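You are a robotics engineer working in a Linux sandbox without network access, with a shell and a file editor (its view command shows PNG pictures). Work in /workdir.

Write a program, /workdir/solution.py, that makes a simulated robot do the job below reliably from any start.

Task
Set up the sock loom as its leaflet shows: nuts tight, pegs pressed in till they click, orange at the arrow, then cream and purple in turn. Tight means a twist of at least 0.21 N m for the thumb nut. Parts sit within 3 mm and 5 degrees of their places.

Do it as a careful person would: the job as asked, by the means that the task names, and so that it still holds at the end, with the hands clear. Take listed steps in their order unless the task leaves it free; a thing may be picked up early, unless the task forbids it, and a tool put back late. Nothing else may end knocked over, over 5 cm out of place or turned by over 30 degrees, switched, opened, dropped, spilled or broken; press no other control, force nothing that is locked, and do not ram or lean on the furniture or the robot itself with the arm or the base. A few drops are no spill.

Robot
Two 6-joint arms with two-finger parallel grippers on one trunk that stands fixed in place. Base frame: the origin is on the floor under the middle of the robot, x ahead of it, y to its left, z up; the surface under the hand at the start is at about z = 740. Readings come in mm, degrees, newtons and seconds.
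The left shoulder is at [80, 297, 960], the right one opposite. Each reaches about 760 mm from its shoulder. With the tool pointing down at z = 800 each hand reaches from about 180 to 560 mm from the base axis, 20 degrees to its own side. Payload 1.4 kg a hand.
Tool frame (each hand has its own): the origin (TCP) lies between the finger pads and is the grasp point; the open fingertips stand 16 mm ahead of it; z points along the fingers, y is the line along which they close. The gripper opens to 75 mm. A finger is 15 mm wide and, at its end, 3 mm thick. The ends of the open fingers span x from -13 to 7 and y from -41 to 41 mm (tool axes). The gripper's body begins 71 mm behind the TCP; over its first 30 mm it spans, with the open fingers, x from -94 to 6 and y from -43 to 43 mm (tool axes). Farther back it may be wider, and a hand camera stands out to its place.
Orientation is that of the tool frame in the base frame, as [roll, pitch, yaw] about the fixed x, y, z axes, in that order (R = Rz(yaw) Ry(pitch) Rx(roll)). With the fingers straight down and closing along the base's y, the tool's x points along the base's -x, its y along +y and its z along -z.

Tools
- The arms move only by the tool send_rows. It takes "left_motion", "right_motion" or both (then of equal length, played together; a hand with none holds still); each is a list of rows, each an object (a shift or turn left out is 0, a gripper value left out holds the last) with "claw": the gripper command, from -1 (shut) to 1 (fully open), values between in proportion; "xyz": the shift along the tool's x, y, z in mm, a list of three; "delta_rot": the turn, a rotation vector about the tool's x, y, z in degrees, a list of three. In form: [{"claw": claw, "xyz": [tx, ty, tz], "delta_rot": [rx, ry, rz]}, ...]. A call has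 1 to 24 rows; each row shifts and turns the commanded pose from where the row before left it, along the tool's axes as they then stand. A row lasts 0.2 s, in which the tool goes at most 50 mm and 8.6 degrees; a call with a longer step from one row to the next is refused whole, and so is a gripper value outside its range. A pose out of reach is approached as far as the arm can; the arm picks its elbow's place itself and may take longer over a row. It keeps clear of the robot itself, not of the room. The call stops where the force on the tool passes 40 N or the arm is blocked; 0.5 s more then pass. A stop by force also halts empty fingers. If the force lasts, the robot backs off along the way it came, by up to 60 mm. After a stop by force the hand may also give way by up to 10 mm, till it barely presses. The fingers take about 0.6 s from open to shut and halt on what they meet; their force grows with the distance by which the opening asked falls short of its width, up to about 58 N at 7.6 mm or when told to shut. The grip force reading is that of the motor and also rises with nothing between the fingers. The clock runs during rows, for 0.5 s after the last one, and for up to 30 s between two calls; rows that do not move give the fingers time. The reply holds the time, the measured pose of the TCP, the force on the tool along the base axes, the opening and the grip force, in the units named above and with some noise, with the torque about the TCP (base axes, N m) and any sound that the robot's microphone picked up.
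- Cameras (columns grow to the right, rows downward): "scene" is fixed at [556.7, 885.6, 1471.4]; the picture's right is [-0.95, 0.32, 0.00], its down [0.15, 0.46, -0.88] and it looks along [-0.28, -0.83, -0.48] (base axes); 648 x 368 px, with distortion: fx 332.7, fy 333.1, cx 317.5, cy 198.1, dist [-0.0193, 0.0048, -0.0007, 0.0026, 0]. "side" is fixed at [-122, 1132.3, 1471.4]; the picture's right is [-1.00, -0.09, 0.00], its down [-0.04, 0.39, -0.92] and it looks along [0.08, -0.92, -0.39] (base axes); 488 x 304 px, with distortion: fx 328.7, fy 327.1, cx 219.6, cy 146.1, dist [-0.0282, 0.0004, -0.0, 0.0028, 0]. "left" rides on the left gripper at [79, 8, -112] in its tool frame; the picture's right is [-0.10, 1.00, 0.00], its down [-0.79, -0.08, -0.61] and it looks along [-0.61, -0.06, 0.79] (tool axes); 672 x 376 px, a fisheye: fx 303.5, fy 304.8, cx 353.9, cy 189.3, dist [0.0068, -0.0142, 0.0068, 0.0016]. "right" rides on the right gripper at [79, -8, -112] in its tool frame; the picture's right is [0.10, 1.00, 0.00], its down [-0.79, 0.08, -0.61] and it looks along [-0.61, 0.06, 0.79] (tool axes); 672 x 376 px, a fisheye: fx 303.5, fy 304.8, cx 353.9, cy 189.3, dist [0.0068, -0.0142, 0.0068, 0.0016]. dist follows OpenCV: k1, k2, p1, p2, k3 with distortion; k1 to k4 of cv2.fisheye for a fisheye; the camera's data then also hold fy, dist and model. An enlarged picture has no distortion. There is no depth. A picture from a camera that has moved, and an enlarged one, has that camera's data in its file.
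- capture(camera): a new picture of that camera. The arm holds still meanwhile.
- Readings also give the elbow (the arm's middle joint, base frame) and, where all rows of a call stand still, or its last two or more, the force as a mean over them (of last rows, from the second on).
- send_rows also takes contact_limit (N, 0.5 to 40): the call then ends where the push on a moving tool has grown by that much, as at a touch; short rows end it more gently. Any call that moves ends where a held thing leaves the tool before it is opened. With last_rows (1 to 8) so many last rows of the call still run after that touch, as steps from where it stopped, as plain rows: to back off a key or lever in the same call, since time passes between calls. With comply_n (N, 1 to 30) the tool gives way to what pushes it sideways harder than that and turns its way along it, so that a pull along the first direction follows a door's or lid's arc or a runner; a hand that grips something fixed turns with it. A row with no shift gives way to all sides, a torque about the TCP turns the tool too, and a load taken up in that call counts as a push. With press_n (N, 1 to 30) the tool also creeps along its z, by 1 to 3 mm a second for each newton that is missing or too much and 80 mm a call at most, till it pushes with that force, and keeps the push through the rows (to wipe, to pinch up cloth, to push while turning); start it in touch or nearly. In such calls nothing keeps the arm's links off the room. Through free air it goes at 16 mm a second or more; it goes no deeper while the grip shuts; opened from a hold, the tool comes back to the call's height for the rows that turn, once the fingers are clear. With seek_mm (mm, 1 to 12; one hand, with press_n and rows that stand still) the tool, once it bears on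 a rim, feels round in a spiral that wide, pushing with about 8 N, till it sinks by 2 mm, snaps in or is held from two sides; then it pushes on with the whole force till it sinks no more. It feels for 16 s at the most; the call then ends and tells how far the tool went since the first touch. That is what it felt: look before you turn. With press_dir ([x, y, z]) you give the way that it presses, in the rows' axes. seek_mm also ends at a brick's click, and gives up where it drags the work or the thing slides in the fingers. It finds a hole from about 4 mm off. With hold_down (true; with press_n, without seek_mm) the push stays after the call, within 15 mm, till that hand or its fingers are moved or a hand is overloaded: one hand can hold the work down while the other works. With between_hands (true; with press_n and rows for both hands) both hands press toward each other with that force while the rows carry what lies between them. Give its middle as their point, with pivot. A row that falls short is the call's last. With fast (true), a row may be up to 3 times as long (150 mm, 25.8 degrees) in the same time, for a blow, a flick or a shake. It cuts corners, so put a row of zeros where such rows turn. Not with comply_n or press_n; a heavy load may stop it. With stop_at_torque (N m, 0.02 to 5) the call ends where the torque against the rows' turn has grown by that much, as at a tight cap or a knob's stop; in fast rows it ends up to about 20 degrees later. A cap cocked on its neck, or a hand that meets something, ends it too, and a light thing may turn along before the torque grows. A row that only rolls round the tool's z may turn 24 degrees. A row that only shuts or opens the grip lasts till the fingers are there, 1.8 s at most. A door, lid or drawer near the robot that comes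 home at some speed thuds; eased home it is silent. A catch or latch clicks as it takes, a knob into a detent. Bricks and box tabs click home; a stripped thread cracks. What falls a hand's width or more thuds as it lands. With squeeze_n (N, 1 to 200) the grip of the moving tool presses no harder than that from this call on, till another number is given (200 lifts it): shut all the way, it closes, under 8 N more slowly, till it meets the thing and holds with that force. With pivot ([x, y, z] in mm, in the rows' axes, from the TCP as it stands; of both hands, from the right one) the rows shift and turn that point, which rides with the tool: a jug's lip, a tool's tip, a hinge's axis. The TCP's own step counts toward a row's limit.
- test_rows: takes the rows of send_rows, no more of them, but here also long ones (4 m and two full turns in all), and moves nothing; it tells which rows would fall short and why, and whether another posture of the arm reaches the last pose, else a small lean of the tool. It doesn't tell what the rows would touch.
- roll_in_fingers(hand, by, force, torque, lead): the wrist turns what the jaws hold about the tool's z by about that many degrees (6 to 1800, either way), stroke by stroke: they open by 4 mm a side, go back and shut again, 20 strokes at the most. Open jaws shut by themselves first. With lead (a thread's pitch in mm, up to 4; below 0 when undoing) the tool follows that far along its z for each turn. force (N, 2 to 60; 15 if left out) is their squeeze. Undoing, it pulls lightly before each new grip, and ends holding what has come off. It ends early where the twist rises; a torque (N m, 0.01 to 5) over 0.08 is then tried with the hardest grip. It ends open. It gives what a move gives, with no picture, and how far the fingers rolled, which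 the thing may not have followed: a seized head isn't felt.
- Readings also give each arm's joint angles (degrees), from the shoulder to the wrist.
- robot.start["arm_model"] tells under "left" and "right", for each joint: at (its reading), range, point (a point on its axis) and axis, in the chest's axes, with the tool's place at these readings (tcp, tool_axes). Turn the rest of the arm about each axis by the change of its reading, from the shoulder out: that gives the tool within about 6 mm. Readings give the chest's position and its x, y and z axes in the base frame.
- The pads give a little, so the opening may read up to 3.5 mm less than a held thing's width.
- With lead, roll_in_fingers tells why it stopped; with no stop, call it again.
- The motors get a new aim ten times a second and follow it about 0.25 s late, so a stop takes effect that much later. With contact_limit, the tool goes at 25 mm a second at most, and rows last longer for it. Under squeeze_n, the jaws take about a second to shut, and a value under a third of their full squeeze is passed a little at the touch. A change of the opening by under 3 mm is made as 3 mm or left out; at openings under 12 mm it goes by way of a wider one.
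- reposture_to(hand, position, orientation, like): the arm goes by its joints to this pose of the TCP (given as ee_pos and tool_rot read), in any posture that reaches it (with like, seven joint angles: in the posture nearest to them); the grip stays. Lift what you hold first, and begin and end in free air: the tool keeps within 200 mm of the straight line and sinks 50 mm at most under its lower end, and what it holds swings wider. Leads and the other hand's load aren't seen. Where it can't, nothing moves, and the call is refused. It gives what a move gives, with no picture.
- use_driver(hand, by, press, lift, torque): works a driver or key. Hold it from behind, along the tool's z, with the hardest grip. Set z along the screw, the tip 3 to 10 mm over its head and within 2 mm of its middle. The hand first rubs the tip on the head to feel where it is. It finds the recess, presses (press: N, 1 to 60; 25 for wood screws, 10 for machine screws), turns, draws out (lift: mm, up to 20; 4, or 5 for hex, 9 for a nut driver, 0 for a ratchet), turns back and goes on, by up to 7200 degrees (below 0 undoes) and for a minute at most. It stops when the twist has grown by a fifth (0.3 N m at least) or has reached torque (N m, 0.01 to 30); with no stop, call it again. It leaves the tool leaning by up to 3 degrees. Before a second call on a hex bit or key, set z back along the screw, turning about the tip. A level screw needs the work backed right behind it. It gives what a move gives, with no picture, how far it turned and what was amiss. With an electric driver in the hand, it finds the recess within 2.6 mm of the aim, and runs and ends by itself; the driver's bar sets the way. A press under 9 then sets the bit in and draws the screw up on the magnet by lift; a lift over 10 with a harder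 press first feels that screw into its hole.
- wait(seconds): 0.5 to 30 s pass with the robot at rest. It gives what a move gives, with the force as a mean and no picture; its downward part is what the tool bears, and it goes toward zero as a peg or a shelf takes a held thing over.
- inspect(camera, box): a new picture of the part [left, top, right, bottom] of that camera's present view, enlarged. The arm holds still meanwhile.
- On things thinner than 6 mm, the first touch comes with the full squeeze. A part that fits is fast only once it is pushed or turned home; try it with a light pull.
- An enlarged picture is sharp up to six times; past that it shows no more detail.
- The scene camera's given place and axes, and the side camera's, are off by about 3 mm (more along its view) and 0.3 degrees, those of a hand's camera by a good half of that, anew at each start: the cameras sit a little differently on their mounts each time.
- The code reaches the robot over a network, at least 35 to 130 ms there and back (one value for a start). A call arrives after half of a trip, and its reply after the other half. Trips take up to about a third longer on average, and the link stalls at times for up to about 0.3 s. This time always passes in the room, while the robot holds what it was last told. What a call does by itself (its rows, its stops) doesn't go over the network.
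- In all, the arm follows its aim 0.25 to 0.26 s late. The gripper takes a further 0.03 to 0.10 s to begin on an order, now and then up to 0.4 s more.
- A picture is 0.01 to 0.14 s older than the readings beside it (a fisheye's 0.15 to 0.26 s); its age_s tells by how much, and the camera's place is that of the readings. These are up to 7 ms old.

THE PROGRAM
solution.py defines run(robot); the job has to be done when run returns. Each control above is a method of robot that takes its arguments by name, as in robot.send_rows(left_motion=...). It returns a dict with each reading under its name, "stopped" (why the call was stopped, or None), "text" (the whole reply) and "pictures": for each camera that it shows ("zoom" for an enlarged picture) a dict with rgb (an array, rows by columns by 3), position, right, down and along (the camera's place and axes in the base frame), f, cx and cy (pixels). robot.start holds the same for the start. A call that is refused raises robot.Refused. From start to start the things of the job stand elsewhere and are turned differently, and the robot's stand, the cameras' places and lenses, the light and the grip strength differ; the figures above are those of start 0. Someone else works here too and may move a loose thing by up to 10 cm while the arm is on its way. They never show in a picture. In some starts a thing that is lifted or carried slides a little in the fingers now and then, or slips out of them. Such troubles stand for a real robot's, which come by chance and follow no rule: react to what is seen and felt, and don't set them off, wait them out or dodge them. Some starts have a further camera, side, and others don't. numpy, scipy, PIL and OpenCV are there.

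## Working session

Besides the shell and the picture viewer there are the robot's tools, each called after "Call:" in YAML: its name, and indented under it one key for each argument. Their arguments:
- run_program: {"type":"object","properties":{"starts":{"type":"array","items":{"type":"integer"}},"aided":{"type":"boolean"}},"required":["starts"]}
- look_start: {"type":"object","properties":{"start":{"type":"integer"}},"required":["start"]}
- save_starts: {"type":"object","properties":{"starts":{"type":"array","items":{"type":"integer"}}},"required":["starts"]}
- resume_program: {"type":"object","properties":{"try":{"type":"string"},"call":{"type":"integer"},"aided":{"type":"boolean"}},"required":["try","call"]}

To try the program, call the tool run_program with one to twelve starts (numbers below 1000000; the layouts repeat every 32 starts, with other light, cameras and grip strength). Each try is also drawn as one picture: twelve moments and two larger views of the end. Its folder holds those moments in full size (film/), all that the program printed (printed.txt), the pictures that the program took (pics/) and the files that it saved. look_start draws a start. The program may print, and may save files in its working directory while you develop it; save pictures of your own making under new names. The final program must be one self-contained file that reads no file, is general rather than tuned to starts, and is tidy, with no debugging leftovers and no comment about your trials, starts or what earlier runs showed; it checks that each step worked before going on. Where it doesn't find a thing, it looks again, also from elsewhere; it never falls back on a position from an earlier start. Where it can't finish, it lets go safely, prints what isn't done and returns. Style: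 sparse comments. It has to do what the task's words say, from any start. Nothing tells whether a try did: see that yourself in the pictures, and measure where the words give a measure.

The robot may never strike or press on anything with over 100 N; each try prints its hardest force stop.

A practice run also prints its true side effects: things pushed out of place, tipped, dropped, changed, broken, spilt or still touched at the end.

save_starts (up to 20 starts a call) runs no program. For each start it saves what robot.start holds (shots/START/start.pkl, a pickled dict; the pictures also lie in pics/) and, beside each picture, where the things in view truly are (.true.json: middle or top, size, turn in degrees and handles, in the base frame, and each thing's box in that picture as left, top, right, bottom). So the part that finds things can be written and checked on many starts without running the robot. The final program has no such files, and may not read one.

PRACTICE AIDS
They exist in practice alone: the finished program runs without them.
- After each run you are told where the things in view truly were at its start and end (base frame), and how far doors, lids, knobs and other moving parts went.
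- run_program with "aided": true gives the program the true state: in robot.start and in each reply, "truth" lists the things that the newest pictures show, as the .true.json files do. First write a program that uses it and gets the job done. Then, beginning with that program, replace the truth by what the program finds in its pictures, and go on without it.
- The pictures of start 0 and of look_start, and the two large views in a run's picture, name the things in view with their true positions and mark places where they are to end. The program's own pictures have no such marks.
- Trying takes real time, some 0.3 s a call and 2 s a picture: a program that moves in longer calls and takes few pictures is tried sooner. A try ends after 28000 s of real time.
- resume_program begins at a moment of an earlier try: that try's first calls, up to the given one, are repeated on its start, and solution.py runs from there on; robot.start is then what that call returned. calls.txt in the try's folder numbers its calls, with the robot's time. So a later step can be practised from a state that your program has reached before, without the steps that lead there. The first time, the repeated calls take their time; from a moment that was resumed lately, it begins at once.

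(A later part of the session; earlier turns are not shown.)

```bash
cd /workdir && ls runs | tail -14; grep -n "press\|rock\|draws_out\|enter\|PICK\|Trouble" runs/036_start19/log.txt | tail -70
```

```text
035_start11
035_start6
036_start16
036_start17
036_start18
036_start19
036_start20
036_start21
036_start22
036_start23
036_start24
036_start25
036_start26
036_start27
210:t2360 PICK right cream [ -99.6 -229.6  758.4] h166 e0 s0.85 yaw -14 lean -5 side 0 open 20 w 13 cost 8.3 d0.7 head v166
217:   enter [-33.1   0. ] yaw 21 q2 85 [0. 0.] seen [ 3.8  0.5 -3.3] IN
219:   press F 16 depth 9.5 SNAP ()
220:t2430 PICK right cream [ -25.5 -418.2  754.1] h41 e-22 s0.59 yaw 41 lean 47 side 0 open 27 w 13 cost 9.6 d0.7 head v172
230:   enter [-32.9  60.1] yaw 27 q2 75 [0. 0.] seen [ 3.1 -0.  -4. ] IN
232:   press F 20 depth 9.6 SNAP ()
233:t2523 PICK right cream [  -9.6 -363.9  757.9] h-34 e-1 s0.84 yaw -34 lean 37 side 10 open 20 w 13 cost 21.1 d0.7 head v180
234:Trouble: the fingers do not get down
239:t2603 PICK right cream [-126.  -160.3  757.8] h80 e-1 s0.78 yaw -100 lean -11 side -0 open 27 w 13 cost 7.8 d0.7 head v188
246:   enter [ 32.9 -60.1] yaw 11 q2 62 [0. 0.] seen [-1.  -2.1 -1.8] miss
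249:   enter [ 33. -60.] yaw 11 q2 62 [0.3 1.1] seen [ 3.3 -0.1 -3.1] IN
250:   press F 20 depth 6.8 none ()
251:   rock F 31 depth 7.9 none ()
252:   draws_out False  w 12.8 t2712 v199
253:t2716 PICK right cream STAND [ 33. -60. 790.] h-180 e90 s0.50 yaw 15 lean 20 side 0 open 23 w 13 cost 2.5 d0.7 head v199
255:   press F 20 depth 6.9 none ()
256:   rock F 31 depth 7.9 none ()
257:   draws_out False  w 12.8 t2760 v202
258:t2764 PICK right cream STAND [ 33. -60. 790.] h-180 e90 s0.50 yaw 15 lean 20 side 0 open 23 w 13 cost 2.5 d0.7 head v202
260:   press F 20 depth 7.4 none ()
261:   rock F 31 depth 11.8 none ()
262:   draws_out False  w 12.8 t2805 v205
263:t2808 PICK right cream STAND [ 33. -60. 790.] h-180 e90 s0.50 yaw 15 lean 20 side 0 open 23 w 13 cost 2.5 d0.7 head v205
265:   press F 20 depth 6.8 none ()
266:   rock F 31 depth 8.0 none ()
267:   draws_out False  w 12.8 t2852 v208
268:t2856 PICK right cream STAND [ 33. -60. 790.] h-180 e90 s0.50 yaw 15 lean 20 side 0 open 23 w 13 cost 2.5 d0.7 head v208
270:   press F 20 depth 6.6 none ()
271:   rock F 31 depth 9.8 none ()
272:   draws_out False  w 12.8 t2897 v211
273:t2900 PICK right cream STAND [ 33. -60. 790.] h-180 e90 s0.50 yaw 15 lean 20 side 0 open 23 w 13 cost 2.5 d0.7 head v211
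275:   press F 20 depth 7.1 none ()
276:   rock F 31 depth 9.0 none ()
281:t2989 PICK right cream [-137.4  -55.4  758. ] h-110 e-1 s0.88 yaw 70 lean -11 side -0 open 27 w 13 cost 8.1 d0.7 head v216
288:   enter [32.8 -1.4] yaw 18 q2 69 [0. 0.] seen [-1.3 -0.3 -1.6] miss
291:   enter [33.2  0. ] yaw 18 q2 69 [0.4 0.2] seen [ -0.2   0.  -11.4] IN
292:   press F 20 depth 10.9 none ()
293:   rock F 31 depth 11.5 none ()
294:   draws_out True  w 12.8 t3109 v231
297:   enter [  0. 119.] yaw 31 q2 59 [0. 0.] seen [ 2.6 -2.  -1.1] miss
300:   enter [  0. 119.] yaw 31 q2 58 [-0.7  1.1] seen [ 1.5 -0.3 -4.7] IN
302:   press F 16 depth 10.4 SNAP (0,)
306:t3194 PICK right cream [-99.6 -79.7 758.4] h-91 e-2 s0.77 yaw 89 lean -12 side -0 open 27 w 13 cost 8.1 d0.7 head v240
313:   enter [32.8 -0.5] yaw 18 q2 76 [0. 0.] seen [ 0.1  1.3 -3.7] IN
314:   press F 20 depth 4.6 none ()
315:   rock F 31 depth 5.8 none ()
316:   draws_out False  w 12.8 t3284 v248
317:t3288 PICK right cream STAND [ 32.8  -0.5 790. ] h-180 e90 s0.50 yaw 15 lean 20 side 0 open 23 w 13 cost 3.8 d0.7 head v248
319:   press F 20 depth 9.8 none ()
320:   rock F 31 depth 11.5 none ()
321:   draws_out False  w 12.8 t3333 v251
322:t3336 PICK right cream STAND [ 33.   0. 790.] h-180 e90 s0.50 yaw 15 lean 20 side 0 open 23 w 13 cost 3.8 d0.7 head v251
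324:   press F 20 depth 7.2 none ()
325:   rock F 31 depth 8.1 none ()
326:   draws_out False  w 12.8 t3382 v254
327:t3386 PICK right cream STAND [ 33.   0. 790.] h-180 e90 s0.50 yaw 15 lean 20 side 0 open 23 w 13 cost 3.8 d0.7 head v254
329:   press F 20 depth 6.9 none ()
330:   rock F 31 depth 7.8 none ()
331:   draws_out False  w 12.8 t3432 v257
332:t3436 PICK right cream STAND [ 33.   0. 790.] h-180 e90 s0.50 yaw 15 lean 20 side 0 open 23 w 13 cost 3.8 d0.7 head v257
334:   press F 20 depth 7.2 none ()
335:   rock F 31 depth 7.8 none ()
336:   draws_out False  w 12.8 t3480 v260
338:t3515 PICK right cream STAND [ 33.6   0.6 785.8] h48 e86 s0.63 yaw 0 lean 23 side 3 open 23 w 13 cost 3.7 d0.7 head v269
340:   press F 20 depth 12.5 none ()
342:   rock F 31 depth 14.4 SNAP ()
343:t3561 PICK right cream [  18.1 -229.5  758.1] h-4 e-2 s0.82 yaw -4 lean 32 side 0 open 27 w 13 cost 11.2 d0.7 head v270
353:   enter [32.8 59.7] yaw 24 q2 71 [0. 0.] seen [ 1.5  1.8 -0.9] miss
356:   enter [33.4 59.7] yaw 24 q2 65 [-0.5 -0.9] seen [ 1.7  0.2 -3.6] IN
358:   press F 16 depth 9.3 SNAP ()
```

```bash
cd /workdir && sed -n 239,400p runs/036_start19/log.txt | cut -c1-200
```

```text
t2603 PICK right cream [-126.  -160.3  757.8] h80 e-1 s0.78 yaw -100 lean -11 side -0 open 27 w 13 cost 7.8 d0.7 head v188
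   got w 13.2 p [-2.7 -0.3 10.8] b 80.0 side -0.0 
   swipe to 20.0 from 80
      wall [-133.2 -322.2  804.6] yaw -90 lean 40 side 0 gain -60 n 14
      measure 0.97 p [-1.7  0.2 10.2] b 16.0 side 0.1 v190
      measure 0.95 p [-1.7  0.2 10.3] b 15.9 side 0.2 v192
      measure 0.81 p [-1.5  0.2 10.4] b 14.9 side 0.1 v193
   enter [ 32.9 -60.1] yaw 11 q2 62 [0. 0.] seen [-1.  -2.1 -1.8] miss
      measure 0.95 p [-1.7  0.2 10.2] b 15.4 side 0.2 v195
      measure 0.73 p [-1.5 -0.  10.3] b 11.4 side 0.6 v196
   enter [ 33. -60.] yaw 11 q2 62 [0.3 1.1] seen [ 3.3 -0.1 -3.1] IN
   press F 20 depth 6.8 none ()
   rock F 31 depth 7.9 none ()
   draws_out False  w 12.8 t2712 v199
t2716 PICK right cream STAND [ 33. -60. 790.] h-180 e90 s0.50 yaw 15 lean 20 side 0 open 23 w 13 cost 2.5 d0.7 head v199
   got w 13.3 p [-0.3 -0.7  9.4] b 20.0 side -0.0 
   press F 20 depth 6.9 none ()
   rock F 31 depth 7.9 none ()
   draws_out False  w 12.8 t2760 v202
t2764 PICK right cream STAND [ 33. -60. 790.] h-180 e90 s0.50 yaw 15 lean 20 side 0 open 23 w 13 cost 2.5 d0.7 head v202
   got w 13.3 p [-0.3 -0.2  9.3] b 20.0 side 0.0 
   press F 20 depth 7.4 none ()
   rock F 31 depth 11.8 none ()
   draws_out False  w 12.8 t2805 v205
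t2808 PICK right cream STAND [ 33. -60. 790.] h-180 e90 s0.50 yaw 15 lean 20 side 0 open 23 w 13 cost 2.5 d0.7 head v205
   got w 13.3 p [1.3 0.3 9.3] b 20.0 side 0.0 
   press F 20 depth 6.8 none ()
   rock F 31 depth 8.0 none ()
   draws_out False  w 12.8 t2852 v208
t2856 PICK right cream STAND [ 33. -60. 790.] h-180 e90 s0.50 yaw 15 lean 20 side 0 open 23 w 13 cost 2.5 d0.7 head v208
   got w 13.3 p [-1.1 -0.3  8.2] b 20.0 side -0.0 
   press F 20 depth 6.6 none ()
   rock F 31 depth 9.8 none ()
   draws_out False  w 12.8 t2897 v211
t2900 PICK right cream STAND [ 33. -60. 790.] h-180 e90 s0.50 yaw 15 lean 20 side 0 open 23 w 13 cost 2.5 d0.7 head v211
   got w 13.3 p [-0.1 -0.2  8.4] b 20.0 side -0.0 
   press F 20 depth 7.1 none ()
   rock F 31 depth 9.0 none ()
t2943 CARRY right cream [  84.6 -384.2  757.6] h-112 e-1 s0.84 yaw -22 lean 40 side -1 open 67 w 51 cost 1.9 d0.7  v212
   got w 51.1 p [ 4.2 19.5 11.3] b -92.2 side -90.0 
   laid yaw -20 lean 21 side 1 [-143.4  -51.7  813.6]
   confirm cream [-135.9  -56.3  757.9] h-111 e-1 s0.65 True t2989
t2989 PICK right cream [-137.4  -55.4  758. ] h-110 e-1 s0.88 yaw 70 lean -11 side -0 open 27 w 13 cost 8.1 d0.7 head v216
   got w 13.2 p [-1.5 -1.4 11.4] b 80.0 side -0.0 
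   swipe to 25.0 from 80
      wall [-132.1 -325.7  806.9] yaw -90 lean 40 side 0 gain -55 n 13
      measure 0.97 p [-0.2  0.3 10.8] b 22.0 side -6.4 v218
      measure 0.96 p [-0.2  0.3 10.8] b 22.0 side -6.5 v220
      measure 0.86 p [ 0.1  0.2 11. ] b 21.5 side -6.4 v221
   enter [32.8 -1.4] yaw 18 q2 69 [0. 0.] seen [-1.3 -0.3 -1.6] miss
      measure 0.96 p [-0.2  0.3 10.8] b 22.2 side -6.6 v223
      measure 0.69 p [-0.2  0.3 10.8] b 22.2 side -6.6 v224
   enter [33.2  0. ] yaw 18 q2 69 [0.4 0.2] seen [ -0.2   0.  -11.4] IN
   press F 20 depth 10.9 none ()
   rock F 31 depth 11.5 none ()
   draws_out True  w 12.8 t3109 v231
      measure 0.98 p [-0.1  0.3  9.2] b 22.6 side -6.3 v232
      measure 0.83 p [0.1 0.1 9.4] b 21.3 side -6.4 v233
   enter [  0. 119.] yaw 31 q2 59 [0. 0.] seen [ 2.6 -2.  -1.1] miss
      measure 0.98 p [-0.4  0.3  9.1] b 22.2 side -6.6 v235
      measure 0.75 p [-0.3  0.2  9.1] b 20.8 side -6.8 v236
   enter [  0. 119.] yaw 31 q2 58 [-0.7  1.1] seen [ 1.5 -0.3 -4.7] IN
      ! t3146 heard: snap
   press F 16 depth 10.4 SNAP (0,)
t3152 CARRY right cream [ -11.  -244.   757.8] h179 e-1 s0.80 yaw -91 lean 20 side -1 open 59 w 51 cost 4.2 d0.7  v237
   got w 51.1 p [ 0.  19.3 11.7] b -70.6 side -90.0 
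   laid yaw 0 lean 21 side 0 [-105.3  -79.3  809.3]
t3194 PICK right cream [-99.6 -79.7 758.4] h-91 e-2 s0.77 yaw 89 lean -12 side -0 open 27 w 13 cost 8.1 d0.7 head v240
   got w 13.2 p [-1.  -1.1 11.4] b 80.0 side -0.0 
   swipe to 25.0 from 80
      wall [-108.5 -326.1  807.4] yaw -90 lean 40 side 0 gain -55 n 13
      measure 0.96 p [-0.1  0.3 10.7] b 22.2 side -3.7 v242
      measure 0.85 p [-1.4  0.4  9.8] b 25.2 side -3.9 v244
      measure 0.77 p [ 0.2  0.3 10.9] b 19.6 side -4.2 v245
   enter [32.8 -0.5] yaw 18 q2 76 [0. 0.] seen [ 0.1  1.3 -3.7] IN
   press F 20 depth 4.6 none ()
   rock F 31 depth 5.8 none ()
   draws_out False  w 12.8 t3284 v248
t3288 PICK right cream STAND [ 32.8  -0.5 790. ] h-180 e90 s0.50 yaw 15 lean 20 side 0 open 23 w 13 cost 3.8 d0.7 head v248
   got w 13.3 p [0.3 1.  9.6] b 15.0 side 0.0 
   press F 20 depth 9.8 none ()
   rock F 31 depth 11.5 none ()
   draws_out False  w 12.8 t3333 v251
t3336 PICK right cream STAND [ 33.   0. 790.] h-180 e90 s0.50 yaw 15 lean 20 side 0 open 23 w 13 cost 3.8 d0.7 head v251
   got w 13.2 p [1.2 0.3 9.9] b 20.0 side -0.0 
   press F 20 depth 7.2 none ()
   rock F 31 depth 8.1 none ()
   draws_out False  w 12.8 t3382 v254
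t3386 PICK right cream STAND [ 33.   0. 790.] h-180 e90 s0.50 yaw 15 lean 20 side 0 open 23 w 13 cost 3.8 d0.7 head v254
   got w 13.2 p [ 2.2 -1.1  8.2] b 20.0 side 0.0 
   press F 20 depth 6.9 none ()
   rock F 31 depth 7.8 none ()
   draws_out False  w 12.8 t3432 v257
t3436 PICK right cream STAND [ 33.   0. 790.] h-180 e90 s0.50 yaw 15 lean 20 side 0 open 23 w 13 cost 3.8 d0.7 head v257
   got w 13.2 p [-1.6 -0.3  4.8] b 20.0 side 0.0 
   press F 20 depth 7.2 none ()
   rock F 31 depth 7.8 none ()
   draws_out False  w 12.8 t3480 v260
t3515 survey {'brown': 0, 'brass': 0, 'orange': 0, 'purple': 0, 'cream': 2, None: 0} v269
t3515 PICK right cream STAND [ 33.6   0.6 785.8] h48 e86 s0.63 yaw 0 lean 23 side 3 open 23 w 13 cost 3.7 d0.7 head v269
   got w 13.5 p [0.4 0.2 9.8] b 20.0 side -0.0 
   press F 20 depth 12.5 none ()
      ! t3556 heard: snap
   rock F 31 depth 14.4 SNAP ()
t3561 PICK right cream [  18.1 -229.5  758.1] h-4 e-2 s0.82 yaw -4 lean 32 side 0 open 27 w 13 cost 11.2 d0.7 head v270
   got w 13.2 p [ 1.4 -0.7 12. ] b -60.0 side -0.0 
   swipe to 30.0 from -60
      wall [ -69.1 -269.4  808.7] yaw -90 lean -15 side 0 gain 67 n 15
      measure 0.95 p [ 0.7  0.2 10.7] b 7.4 side -7.3 v272
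   swipe to 30.0 from 7
      wall [ -70.  -246.2  810.4] yaw -90 lean 30 side 0 gain 23 n 6
      measure 0.88 p [-0.   0.3 10.4] b 27.2 side -7.6 v274
      measure 0.91 p [-0.4  0.4 10.1] b 28.3 side -7.8 v276
      measure 0.89 p [ 0.4  0.2 10.6] b 24.8 side -8.0 v277
   enter [32.8 59.7] yaw 24 q2 71 [0. 0.] seen [ 1.5  1.8 -0.9] miss
      measure 0.97 p [ 0.1  0.2 10.5] b 25.4 side -7.8 v279
      measure 0.84 p [ 0.1  0.2 10.4] b 23.9 side -7.8 v280
   enter [33.4 59.7] yaw 24 q2 65 [-0.5 -0.9] seen [ 1.7  0.2 -3.6] IN
      ! t3658 heard: snap
   press F 16 depth 9.3 SNAP ()
t3673 review v283
Not done: a cream peg did not click
END t3678 open {'brown': 0, 'brass': 0, 'orange': 0, 'purple': 0, 'cream': 0} tight 2 fails 1 cpu 210 MB 348
```

```bash
cd /workdir && for r in runs/034_* runs/036_*; do echo $r $(grep -c "press F.*SNAP" $r/log.txt) snap-press, $(grep -c "rock F.*SNAP" $r/log.txt) snap-rock, $(grep -c "rock F.*none" $r/log.txt) rock-none, $(grep -c "draws_out False" $r/log.txt) stuck, $(grep -c "draws_out True" $r/log.txt) free; done; grep -h -B3 -A1 "rock F" runs/034_*/log.txt runs/036_*/log.txt | grep "rock\|press\|draws" | paste - - - | cut -c1-150 | sort | uniq -c | sort -k6 | head -80
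```

```text
runs/034_start103 16 snap-press, 0 snap-rock, 2 rock-none, 0 stuck, 2 free
runs/034_start111 16 snap-press, 0 snap-rock, 1 rock-none, 0 stuck, 2 free
runs/034_start133 15 snap-press, 1 snap-rock, 4 rock-none, 2 stuck, 3 free
runs/034_start134 15 snap-press, 0 snap-rock, 0 rock-none, 0 stuck, 0 free
runs/034_start137 0 snap-press, 0 snap-rock, 0 rock-none, 0 stuck, 0 free
runs/034_start43 16 snap-press, 0 snap-rock, 1 rock-none, 1 stuck, 2 free
runs/034_start44 16 snap-press, 0 snap-rock, 2 rock-none, 0 stuck, 2 free
runs/034_start46 16 snap-press, 0 snap-rock, 3 rock-none, 1 stuck, 2 free
runs/034_start64 15 snap-press, 1 snap-rock, 3 rock-none, 1 stuck, 4 free
runs/034_start67 0 snap-press, 0 snap-rock, 0 rock-none, 0 stuck, 0 free
runs/034_start72 16 snap-press, 0 snap-rock, 2 rock-none, 0 stuck, 2 free
runs/034_start74 16 snap-press, 0 snap-rock, 5 rock-none, 3 stuck, 3 free
runs/036_start16 16 snap-press, 0 snap-rock, 2 rock-none, 0 stuck, 3 free
runs/036_start17 16 snap-press, 0 snap-rock, 1 rock-none, 0 stuck, 1 free
runs/036_start18 16 snap-press, 0 snap-rock, 2 rock-none, 1 stuck, 3 free
runs/036_start19 11 snap-press, 4 snap-rock, 17 rock-none, 14 stuck, 3 free
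runs/036_start20 16 snap-press, 0 snap-rock, 2 rock-none, 0 stuck, 4 free
runs/036_start21 16 snap-press, 0 snap-rock, 2 rock-none, 0 stuck, 2 free
runs/036_start22 16 snap-press, 0 snap-rock, 2 rock-none, 0 stuck, 2 free
runs/036_start23 16 snap-press, 0 snap-rock, 6 rock-none, 3 stuck, 5 free
runs/036_start24 15 snap-press, 1 snap-rock, 3 rock-none, 1 stuck, 3 free
runs/036_start25 15 snap-press, 0 snap-rock, 3 rock-none, 1 stuck, 2 free
runs/036_start26 16 snap-press, 0 snap-rock, 1 rock-none, 0 stuck, 1 free
runs/036_start27 16 snap-press, 0 snap-rock, 2 rock-none, 1 stuck, 1 free
      1    rock F 31 depth 10.1 none ()	   draws_out True  w 12.6 t2582 v208	   press F 20 depth 10.1 none ()
      1    rock F 31 depth 10.1 none ()	   draws_out True  w 13.3 t1994 v132	   press F 20 depth 10.5 none ()
      1    rock F 22 depth 10.2 SNAP ()	   press F 20 depth 9.7 none ()	   rock F 31 depth 10.0 none ()
      1    rock F 31 depth 10.3 none ()	   draws_out False  w 12.8 t2990 v227	   press F 20 depth 9.8 none ()
      1    rock F 21 depth 10.3 none ()	   draws_out True  w 13.2 t2520 v191	   press F 20 depth 9.3 none ()
      1    rock F 31 depth 10.4 none ()	   draws_out False  w 12.8 t1932 v132	   press F 20 depth 10.1 none ()
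      1    rock F 31 depth 10.4 none ()	   draws_out True  w 12.6 t2173 v165	   press F 20 depth 10.4 none ()
      1    rock F 31 depth 10.4 none ()	   draws_out True  w 12.8 t1895 v135	   press F 20 depth 9.4 none ()
      1    rock F 31 depth 10.4 none ()	   draws_out True  w 12.8 t3044 v232	   press F 20 depth 10.3 none ()
      1    rock F 31 depth 10.6 none ()	   draws_out False  w 12.8 t2210 v180	   press F 20 depth 10.6 none ()
      1    rock F 31 depth 10.6 none ()	   draws_out True  w 12.8 t1986 v137	   press F 20 depth 9.4 none ()
      1    rock F 31 depth 10.7 none ()	   draws_out True  w 13.0 t2513 v181	   press F 20 depth 10.5 none ()
      1    rock F 31 depth 10.8 none ()	   draws_out True  w 12.9 t2113 v148	   press F 20 depth 5.7 none (0,)
      1    press F 20 depth 10.8 none ()	   rock F 31 depth 11.1 none ()	   draws_out True  w 12.8 t1948 v146
      1    press F 20 depth 10.9 none ()	   rock F 31 depth 11.5 none ()	   draws_out True  w 12.8 t3109 v231
      1    rock F 31 depth 11.0 none ()	   draws_out True  w 12.8 t2207 v162	   press F 16 depth 11.4 none ()
      1    rock F 31 depth 11.0 none ()	   draws_out True  w 13.2 t2598 v224	   press F 20 depth 9.4 none ()
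      1    rock F 31 depth 11.2 none ()	   draws_out False  w 12.8 t2559 v270	   press F 20 depth 9.2 none ()
      1    rock F 31 depth 11.3 none (0,)	   draws_out False  w 12.8 t2253 v159	   press F 20 depth 8.8 none ()
      1    rock F 31 depth 11.8 none ()	   draws_out True  w 13.2 t1789 v121	   press F 20 depth 10.9 none ()
      1    rock F 31 depth 11.8 none ()	   draws_out True  w 13.2 t2043 v221	   press F 20 depth 10.5 none ()
      1    press F 20 depth 12.5 none ()	   rock F 31 depth 14.4 SNAP ()	   press F 20 depth 10.2 none ()
      1    rock F 31 depth 12.8 none (0,)	   draws_out False  w 12.8 t2204 v156	   press F 20 depth 10.2 none (0,)
      1    rock F 31 depth 13.1 none ()	   draws_out False  w 12.8 t1944 v211	   press F 20 depth 10.2 none ()
      1    rock F 31 depth 14.7 none ()	   draws_out False  w 13.3 t1994 v216	   press F 20 depth 10.5 none ()
      1    rock F 14 depth 37.0 none ()	   draws_out True  w 13.0 t981 v77	   press F 20 depth 10.5 none ()
      1    press F 20 depth 4.6 none ()	   rock F 31 depth 5.8 none ()	   draws_out False  w 12.8 t3284 v248
      1    press F 20 depth 5.9 none ()	   rock F 31 depth 7.5 none ()	   draws_out False  w 12.8 t2256 v167
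      1    press F 20 depth 6.3 none ()	   rock F 31 depth 8.0 none ()	   draws_out False  w 12.8 t1851 v124
      1    rock F 31 depth 6.4 none (0,)	   draws_out False  w 12.9 t2155 v153	   press F 20 depth 10.8 none (0,)
      1    press F 20 depth 6.9 none ()	   rock F 31 depth 7.8 none ()	   draws_out False  w 12.8 t3432 v257
      1    press F 20 depth 7.2 none ()	   rock F 31 depth 7.8 none ()	   draws_out False  w 12.8 t3480 v260
      1    press F 20 depth 7.2 none ()	   rock F 31 depth 8.1 none ()	   draws_out False  w 12.8 t3382 v254
      1    press F 20 depth 8.4 none ()	   rock F 14 depth 9.7 SNAP ()	   press F 20 depth 8.8 none ()
      1    rock F 31 depth 9.1 none ()	   draws_out True  w 13.3 t2610 v275	   press F 20 depth 8.4 none ()
      1    press F 20 depth 9.1 none ()	   rock F 14 depth 10.1 SNAP ()	   press F 20 depth 10.4 none ()
      1    rock F 31 depth 9.2 none ()	   draws_out False  w 12.6 t2546 v219	   press F 20 depth 10.4 none ()
      1    press F 20 depth 9.4 none ()	   rock F 31 depth 9.7 none ()	   draws_out True  w 12.7 t1976 v146
      1    rock F 31 depth 9.5 none ()	   draws_out True  w 12.9 t2250 v184	   press F 20 depth 9.1 none ()
      1    rock F 22 depth 9.6 SNAP ()	   press F 20 depth 9.6 none ()	   rock F 31 depth 9.5 none ()
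      1    press F 20 depth 9.7 none ()	   rock F 31 depth 9.8 none ()	   draws_out True  w 12.8 t2360 v176
      1    rock F 31 depth 9.8 none ()	   draws_out True  w 13.0 t2261 v167	   press F 20 depth 10.3 none ()
      1    press F 20 depth 9.8 none ()	   rock F 31 depth 11.5 none ()	   draws_out False  w 12.8 t3333 v251
      1    rock F 14 depth 9.9 SNAP ()	   press F 20 depth 6.8 none ()	   rock F 31 depth 7.9 none ()
      1    press F 20 depth 9.9 none ()	   rock F 31 depth 10.2 none ()	   draws_out True  w 12.7 t2114 v161
      1    draws_out False  w 12.9 t1131 v66	   press F 20 depth 10.1 none ()	   rock F 31 depth 10.2 none ()
      1    draws_out True  w 12.8 t1663 v131	   press F 20 depth 11.5 none ()	   rock F 31 depth 11.9 none ()
      1    draws_out True  w 12.9 t1715 v129	   press F 20 depth 10.8 none ()	   rock F 31 depth 10.9 none ()
      1    draws_out True  w 13.3 t1736 v123	   press F 20 depth 9.1 none ()	   rock F 31 depth 9.2 none ()
      1    draws_out False  w 12.9 t1825 v144	   press F 20 depth 8.4 none ()	   rock F 31 depth 9.7 none ()
      1    draws_out True  w 12.9 t1878 v149	   press F 20 depth 10.3 none ()	   rock F 31 depth 11.3 none ()
      1    draws_out True  w 13.3 t1980 v142	   press F 20 depth 6.1 none ()	   rock F 31 depth 7.0 none ()
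      1    draws_out True  w 12.7 t2033 v164	   press F 20 depth 3.2 none ()	   rock F 22 depth 15.5 none ()
      1    draws_out True  w 12.9 t2151 v163	   press F 20 depth 9.1 none ()	   rock F 31 depth 10.9 SNAP ()
      1    draws_out False  w 12.7 t2175 v160	   press F 20 depth 12.0 none ()	   rock F 31 depth 12.7 none ()
      1    draws_out True  w 12.8 t2176 v183	   press F 20 depth 10.2 none ()	   rock F 31 depth 10.5 none ()
      1    draws_out True  w 12.8 t2215 v160	   press F 20 depth 10.5 none ()	   rock F 31 depth 10.7 none ()
      1    draws_out True  w 12.7 t2225 v165	   press F 20 depth 10.4 none ()	   rock F 31 depth 11.0 none ()
      1    draws_out False  w 12.9 t2289 v173		
      1    draws_out True  w 12.9 t2626 v202	   press F 20 depth 6.5 none ()	   rock F 31 depth 8.6 none ()
      1    draws_out False  w 12.8 t2712 v199	   press F 20 depth 6.9 none ()	   rock F 31 depth 7.9 none ()
      1    draws_out False  w 12.7 t2755 v213	   press F 20 depth 9.7 none ()	   rock F 31 depth 10.7 none ()
      1    draws_out False  w 12.8 t2760 v202	   press F 20 depth 7.4 none ()	   rock F 31 depth 11.8 none ()
      1    draws_out False  w 12.7 t2804 v216	   press F 20 depth 8.2 none ()	   rock F 31 depth 8.9 none ()
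      1    draws_out False  w 12.8 t2805 v205	   press F 20 depth 6.8 none ()	   rock F 31 depth 8.0 none ()
      1    draws_out True  w 13.0 t2806 v224	   press F 20 depth 10.4 none ()	   rock F 31 depth 10.9 none ()
      1    draws_out False  w 12.8 t2852 v208	   press F 20 depth 6.6 none ()	   rock F 31 depth 9.8 none ()
      1    draws_out True  w 12.7 t2858 v221	   press F 20 depth 10.3 none ()	   rock F 31 depth 10.5 none ()
      1    draws_out False  w 12.8 t2897 v211	   press F 20 depth 7.1 none ()	   rock F 31 depth 9.0 none ()
      1    draws_out True  w 12.9 t2963 v242	   press F 20 depth 6.6 none ()	   rock F 24 depth 7.5 none ()
      1    draws_out False  w 12.9 t3080 v253	   press F 20 depth 10.7 none ()	   rock F 31 depth 11.0 none ()
```

```bash
cd /workdir && grep -n "" runs/036_start25/log.txt | sed -n '/t2[0-9][0-9][0-9] /,$p' | grep -v "measure" | cut -c1-190 | tail -90
```

```text
249:Trouble: no cream peg can be taken
250:   recover t2486 [ 42.3 -36.2 892.5] w 56.4 v218 
251:Trouble: no cream peg can be taken
252:   recover t2501 [ 46.1  56.4 895.8] w 56.4 v221 
253:t2556 survey {'brown': 0, 'brass': 0, 'orange': 0, 'purple': 0, 'cream': 0, None: 0} v233
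254:t2589 survey {'brown': 0, 'brass': 0, 'orange': 0, 'purple': 0, 'cream': 1, None: 0} v241
255:Trouble: no cream peg can be taken
256:   recover t2589 [  79.8 -104.9  890.1] w 56.4 v241 
257:   confirm cream [ 53.   16.8 758.1] h-91 e-2 s0.50 False t2620
258:Trouble: no cream peg can be taken
259:   recover t2620 [ 55.8 -24.2 866.4] w 56.4 v247 
260:   confirm cream [ 166.7 -177.7  746.8] h-93 e-1 s0.65 True t2648
261:Trouble: no cream peg can be taken
262:   recover t2648 [ 116.8 -252.1  884.5] w 56.4 v252 
263:t2697 survey {'brown': 0, 'brass': 0, 'orange': 0, 'purple': 0, 'cream': 2, None: 0} v263
264:   confirm cream [ 166.8 -177.2  746.8] h-91 e-1 s0.90 True t2711
265:t2711 CARRY right cream [ 52.9 -71.9 758.1] h-87 e-2 s0.33 yaw 3 lean 10 side -2 open 59 w 51 cost 29.2 d3.7  v264
266:Trouble: the fingers do not get down
267:   recover t2738 [ 51.3 -71.5 787.4] w 59.4 v265 
268:   confirm cream [-19.7  -9.8 758.1] h-89 e-2 s0.52 False t2781
269:   confirm cream [  -1.7 -105.9  758. ] h-179 e-2 s0.60 False t2791
270:t2791 CARRY right cream [ 53.  -73.2 758.1] h-91 e-2 s0.43 yaw -1 lean 10 side -2 open 59 w 51 cost 30.4 d3.7  v276
271:Trouble: the fingers did not shut on the cream peg
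272:   recover t2820 [ 56.3 -72.7 768.7] w 42.9 v277 
273:   confirm cream [ 43.2 252.3 758.1] h3 e-2 s0.53 False t2862
274:   confirm cream [ 53.1  87.1 758.1] h-89 e-2 s0.48 False t2881
275:t2881 CARRY right cream [ 53.3 -73.4 758. ] h-86 e-2 s0.48 yaw 4 lean 5 side -2 open 59 w 51 cost 44.9 d3.7  v287
276:Trouble: the fingers do not get down
277:   recover t2913 [ 51.6 -71.2 786.8] w 58.8 v288 
278:   confirm cream [-19.9  -9.7 758.1] h-89 e-2 s0.53 False t2953
279:   confirm cream [ 53.4 101.7 758.3] h87 e-2 s0.49 True t2968
280:t2968 CARRY right cream [ 53.4 -76.2 758.1] h-86 e-2 s0.47 yaw -4 lean 5 side -2 open 59 w 51 cost 46.6 d3.7  v296
281:Trouble: the fingers did not shut on the cream peg
282:   recover t2997 [ 56.9 -78.1 770. ] w 44.4 v297 
283:   confirm cream [-17.7 -13.7 769.2] h-89 e-1 s0.58 False t3028
284:   confirm cream [-18.9 -86.1 769.5] h-103 e-37 s0.37 True t3033
285:t3033 CARRY right cream [-19.9 -84.4 767.4] h-66 e31 s0.39 yaw -92 lean 11 side 6 open 38 w 10 cost 18.4 d0.7  v305
286:Trouble: the fingers did not shut on the cream peg
287:   recover t3053 [-34.1 -78.  788.4] w 12.6 v306 
288:t3067 CARRY right cream [-19.8 -85.2 767. ] h-67 e32 s0.43 yaw -93 lean 10 side 5 open 38 w 10 cost 24.4 d0.7  v309
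289:Trouble: the fingers did not shut on the cream peg
290:   recover t3092 [-33.5 -79.  788.2] w 13.8 v310 
291:   confirm cream [149.6 -46.  747. ] h-94 e-2 s0.55 False t3122
292:t3122 CARRY right cream [167.8  71.8 747. ] h-92 e-2 s0.35 yaw -2 lean 45 side -2 open 59 w 51 cost 13.3 d0.7  v317
293:Trouble: the fingers did not shut on the cream peg
294:   recover t3144 [154.8  73.  757.5] w 43.2 v318 
295:   confirm cream [174.4 156.5 747.1] h86 e-2 s0.44 True t3165
296:t3165 CARRY left cream [ 55.1  89.7 758.2] h-91 e-2 s0.35 yaw -1 lean 25 side -2 open 59 w 51 cost 14.5 d2.2  v322
297:Trouble: the fingers did not shut on the cream peg
298:   recover t3194 [ 57.5  91.9 769.4] w 42.0 v323 
299:t3209 CARRY right cream [ 55.1  89.7 758.2] h-91 e-2 s0.35 yaw -1 lean 25 side -2 open 59 w 51 cost 15.5 d2.2  v326
300:Trouble: the fingers do not get down
301:   recover t3235 [ 57.9  91.7 771. ] w 59.4 v327 
302:   confirm cream [ 55.2  90.9 758.1] h94 e-2 s0.35 True t3264
303:t3264 CARRY left cream [ 55.1  90.1 758. ] h-93 e-2 s0.35 yaw -3 lean 25 side -2 open 59 w 51 cost 26.5 d2.2  v334
304:Trouble: the fingers do not get down
305:   recover t3289 [ 58.3  89.2 769.7] w 59.1 v335 
306:t3304 CARRY right cream [ 55.1  90.1 758. ] h-93 e-2 s0.35 yaw -3 lean 25 side -2 open 59 w 51 cost 27.6 d2.2  v338
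307:Trouble: the fingers do not get down
308:   recover t3328 [ 59.2  92.4 769.5] w 59.4 v339 
309:t3347 CARRY left cream [ 55.1  90.1 758. ] h-93 e-2 s0.35 yaw -3 lean 25 side -2 open 59 w 51 cost 33.5 d2.2  v343
310:Trouble: the fingers do not get down
311:   recover t3372 [ 58.7  91.1 769.5] w 59.1 v344 
312:t3387 CARRY right cream [ 55.1  90.1 758. ] h-93 e-2 s0.35 yaw -3 lean 25 side -2 open 59 w 51 cost 34.5 d2.2  v347
313:Trouble: the fingers do not get down
314:   recover t3411 [ 57.9  91.7 770.1] w 59.4 v348 
315:   confirm cream [-21.3 -81.5 765.6] h89 e37 s0.43 False t3442
316:t3442 CARRY left cream [174.5 150.7 747.1] h87 e-2 s0.45 yaw -3 lean 40 side 2 open 59 w 51 cost 20.1 d2.2  v355
317:Trouble: the fingers did not shut on the cream peg
318:   recover t3464 [163.3 151.1 758.2] w 43.2 v356 
319:   confirm cream [174.5 150.7 747.1] h87 e-2 s0.45 True t3487
320:   confirm cream [ 55.3  89.8 758.1] h-93 e-2 s0.35 False t3499
321:t3499 CARRY left cream [173.9 144.9 747.1] h-93 e-2 s0.36 yaw -3 lean 40 side -2 open 59 w 51 cost 23.6 d2.2  v364
322:Trouble: the fingers did not shut on the cream peg
323:   recover t3526 [162.  147.8 757.2] w 43.2 v365 
324:t3541 CARRY left cream [173.8 143.1 747.1] h-93 e-2 s0.40 yaw -3 lean 40 side -2 open 59 w 51 cost 28.6 d2.2  v368
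325:Trouble: the fingers did not shut on the cream peg
326:   recover t3569 [162.5 143.2 757.7] w 43.2 v369 
327:   confirm cream [ 52.9 -78.7 758.2] h-100 e-2 s0.33 False t3610
328:t3610 CARRY left cream [174.1 144.2 747.1] h84 e-2 s0.36 yaw -6 lean 40 side 2 open 59 w 51 cost 39.6 d3.7  v375
329:Trouble: the fingers did not shut on the cream peg
330:   recover t3644 [163.9 143.6 760.6] w 44.4 v376 
331:Trouble: no cream peg can be taken
332:   recover t3659 [108.1 265.  907.4] w 51.3 v379 
333:t3715 survey {'brown': 0, 'brass': 0, 'orange': 0, 'purple': 0, 'cream': 1, None: 0} v392
334:Trouble: no cream peg can be taken
335:   recover t3715 [ 57.  -48.7 895.3] w 59.4 v392 
336:   confirm cream [  0.   92.7 774. ] h-3 e-5 s0.54 False t3749
337:Not done: 1 x cream peg not fitted
338:END t3753 open {'brown': 0, 'brass': 0, 'orange': 0, 'purple': 0, 'cream': 1} tight 2 fails 0 cpu 561 MB 298
```

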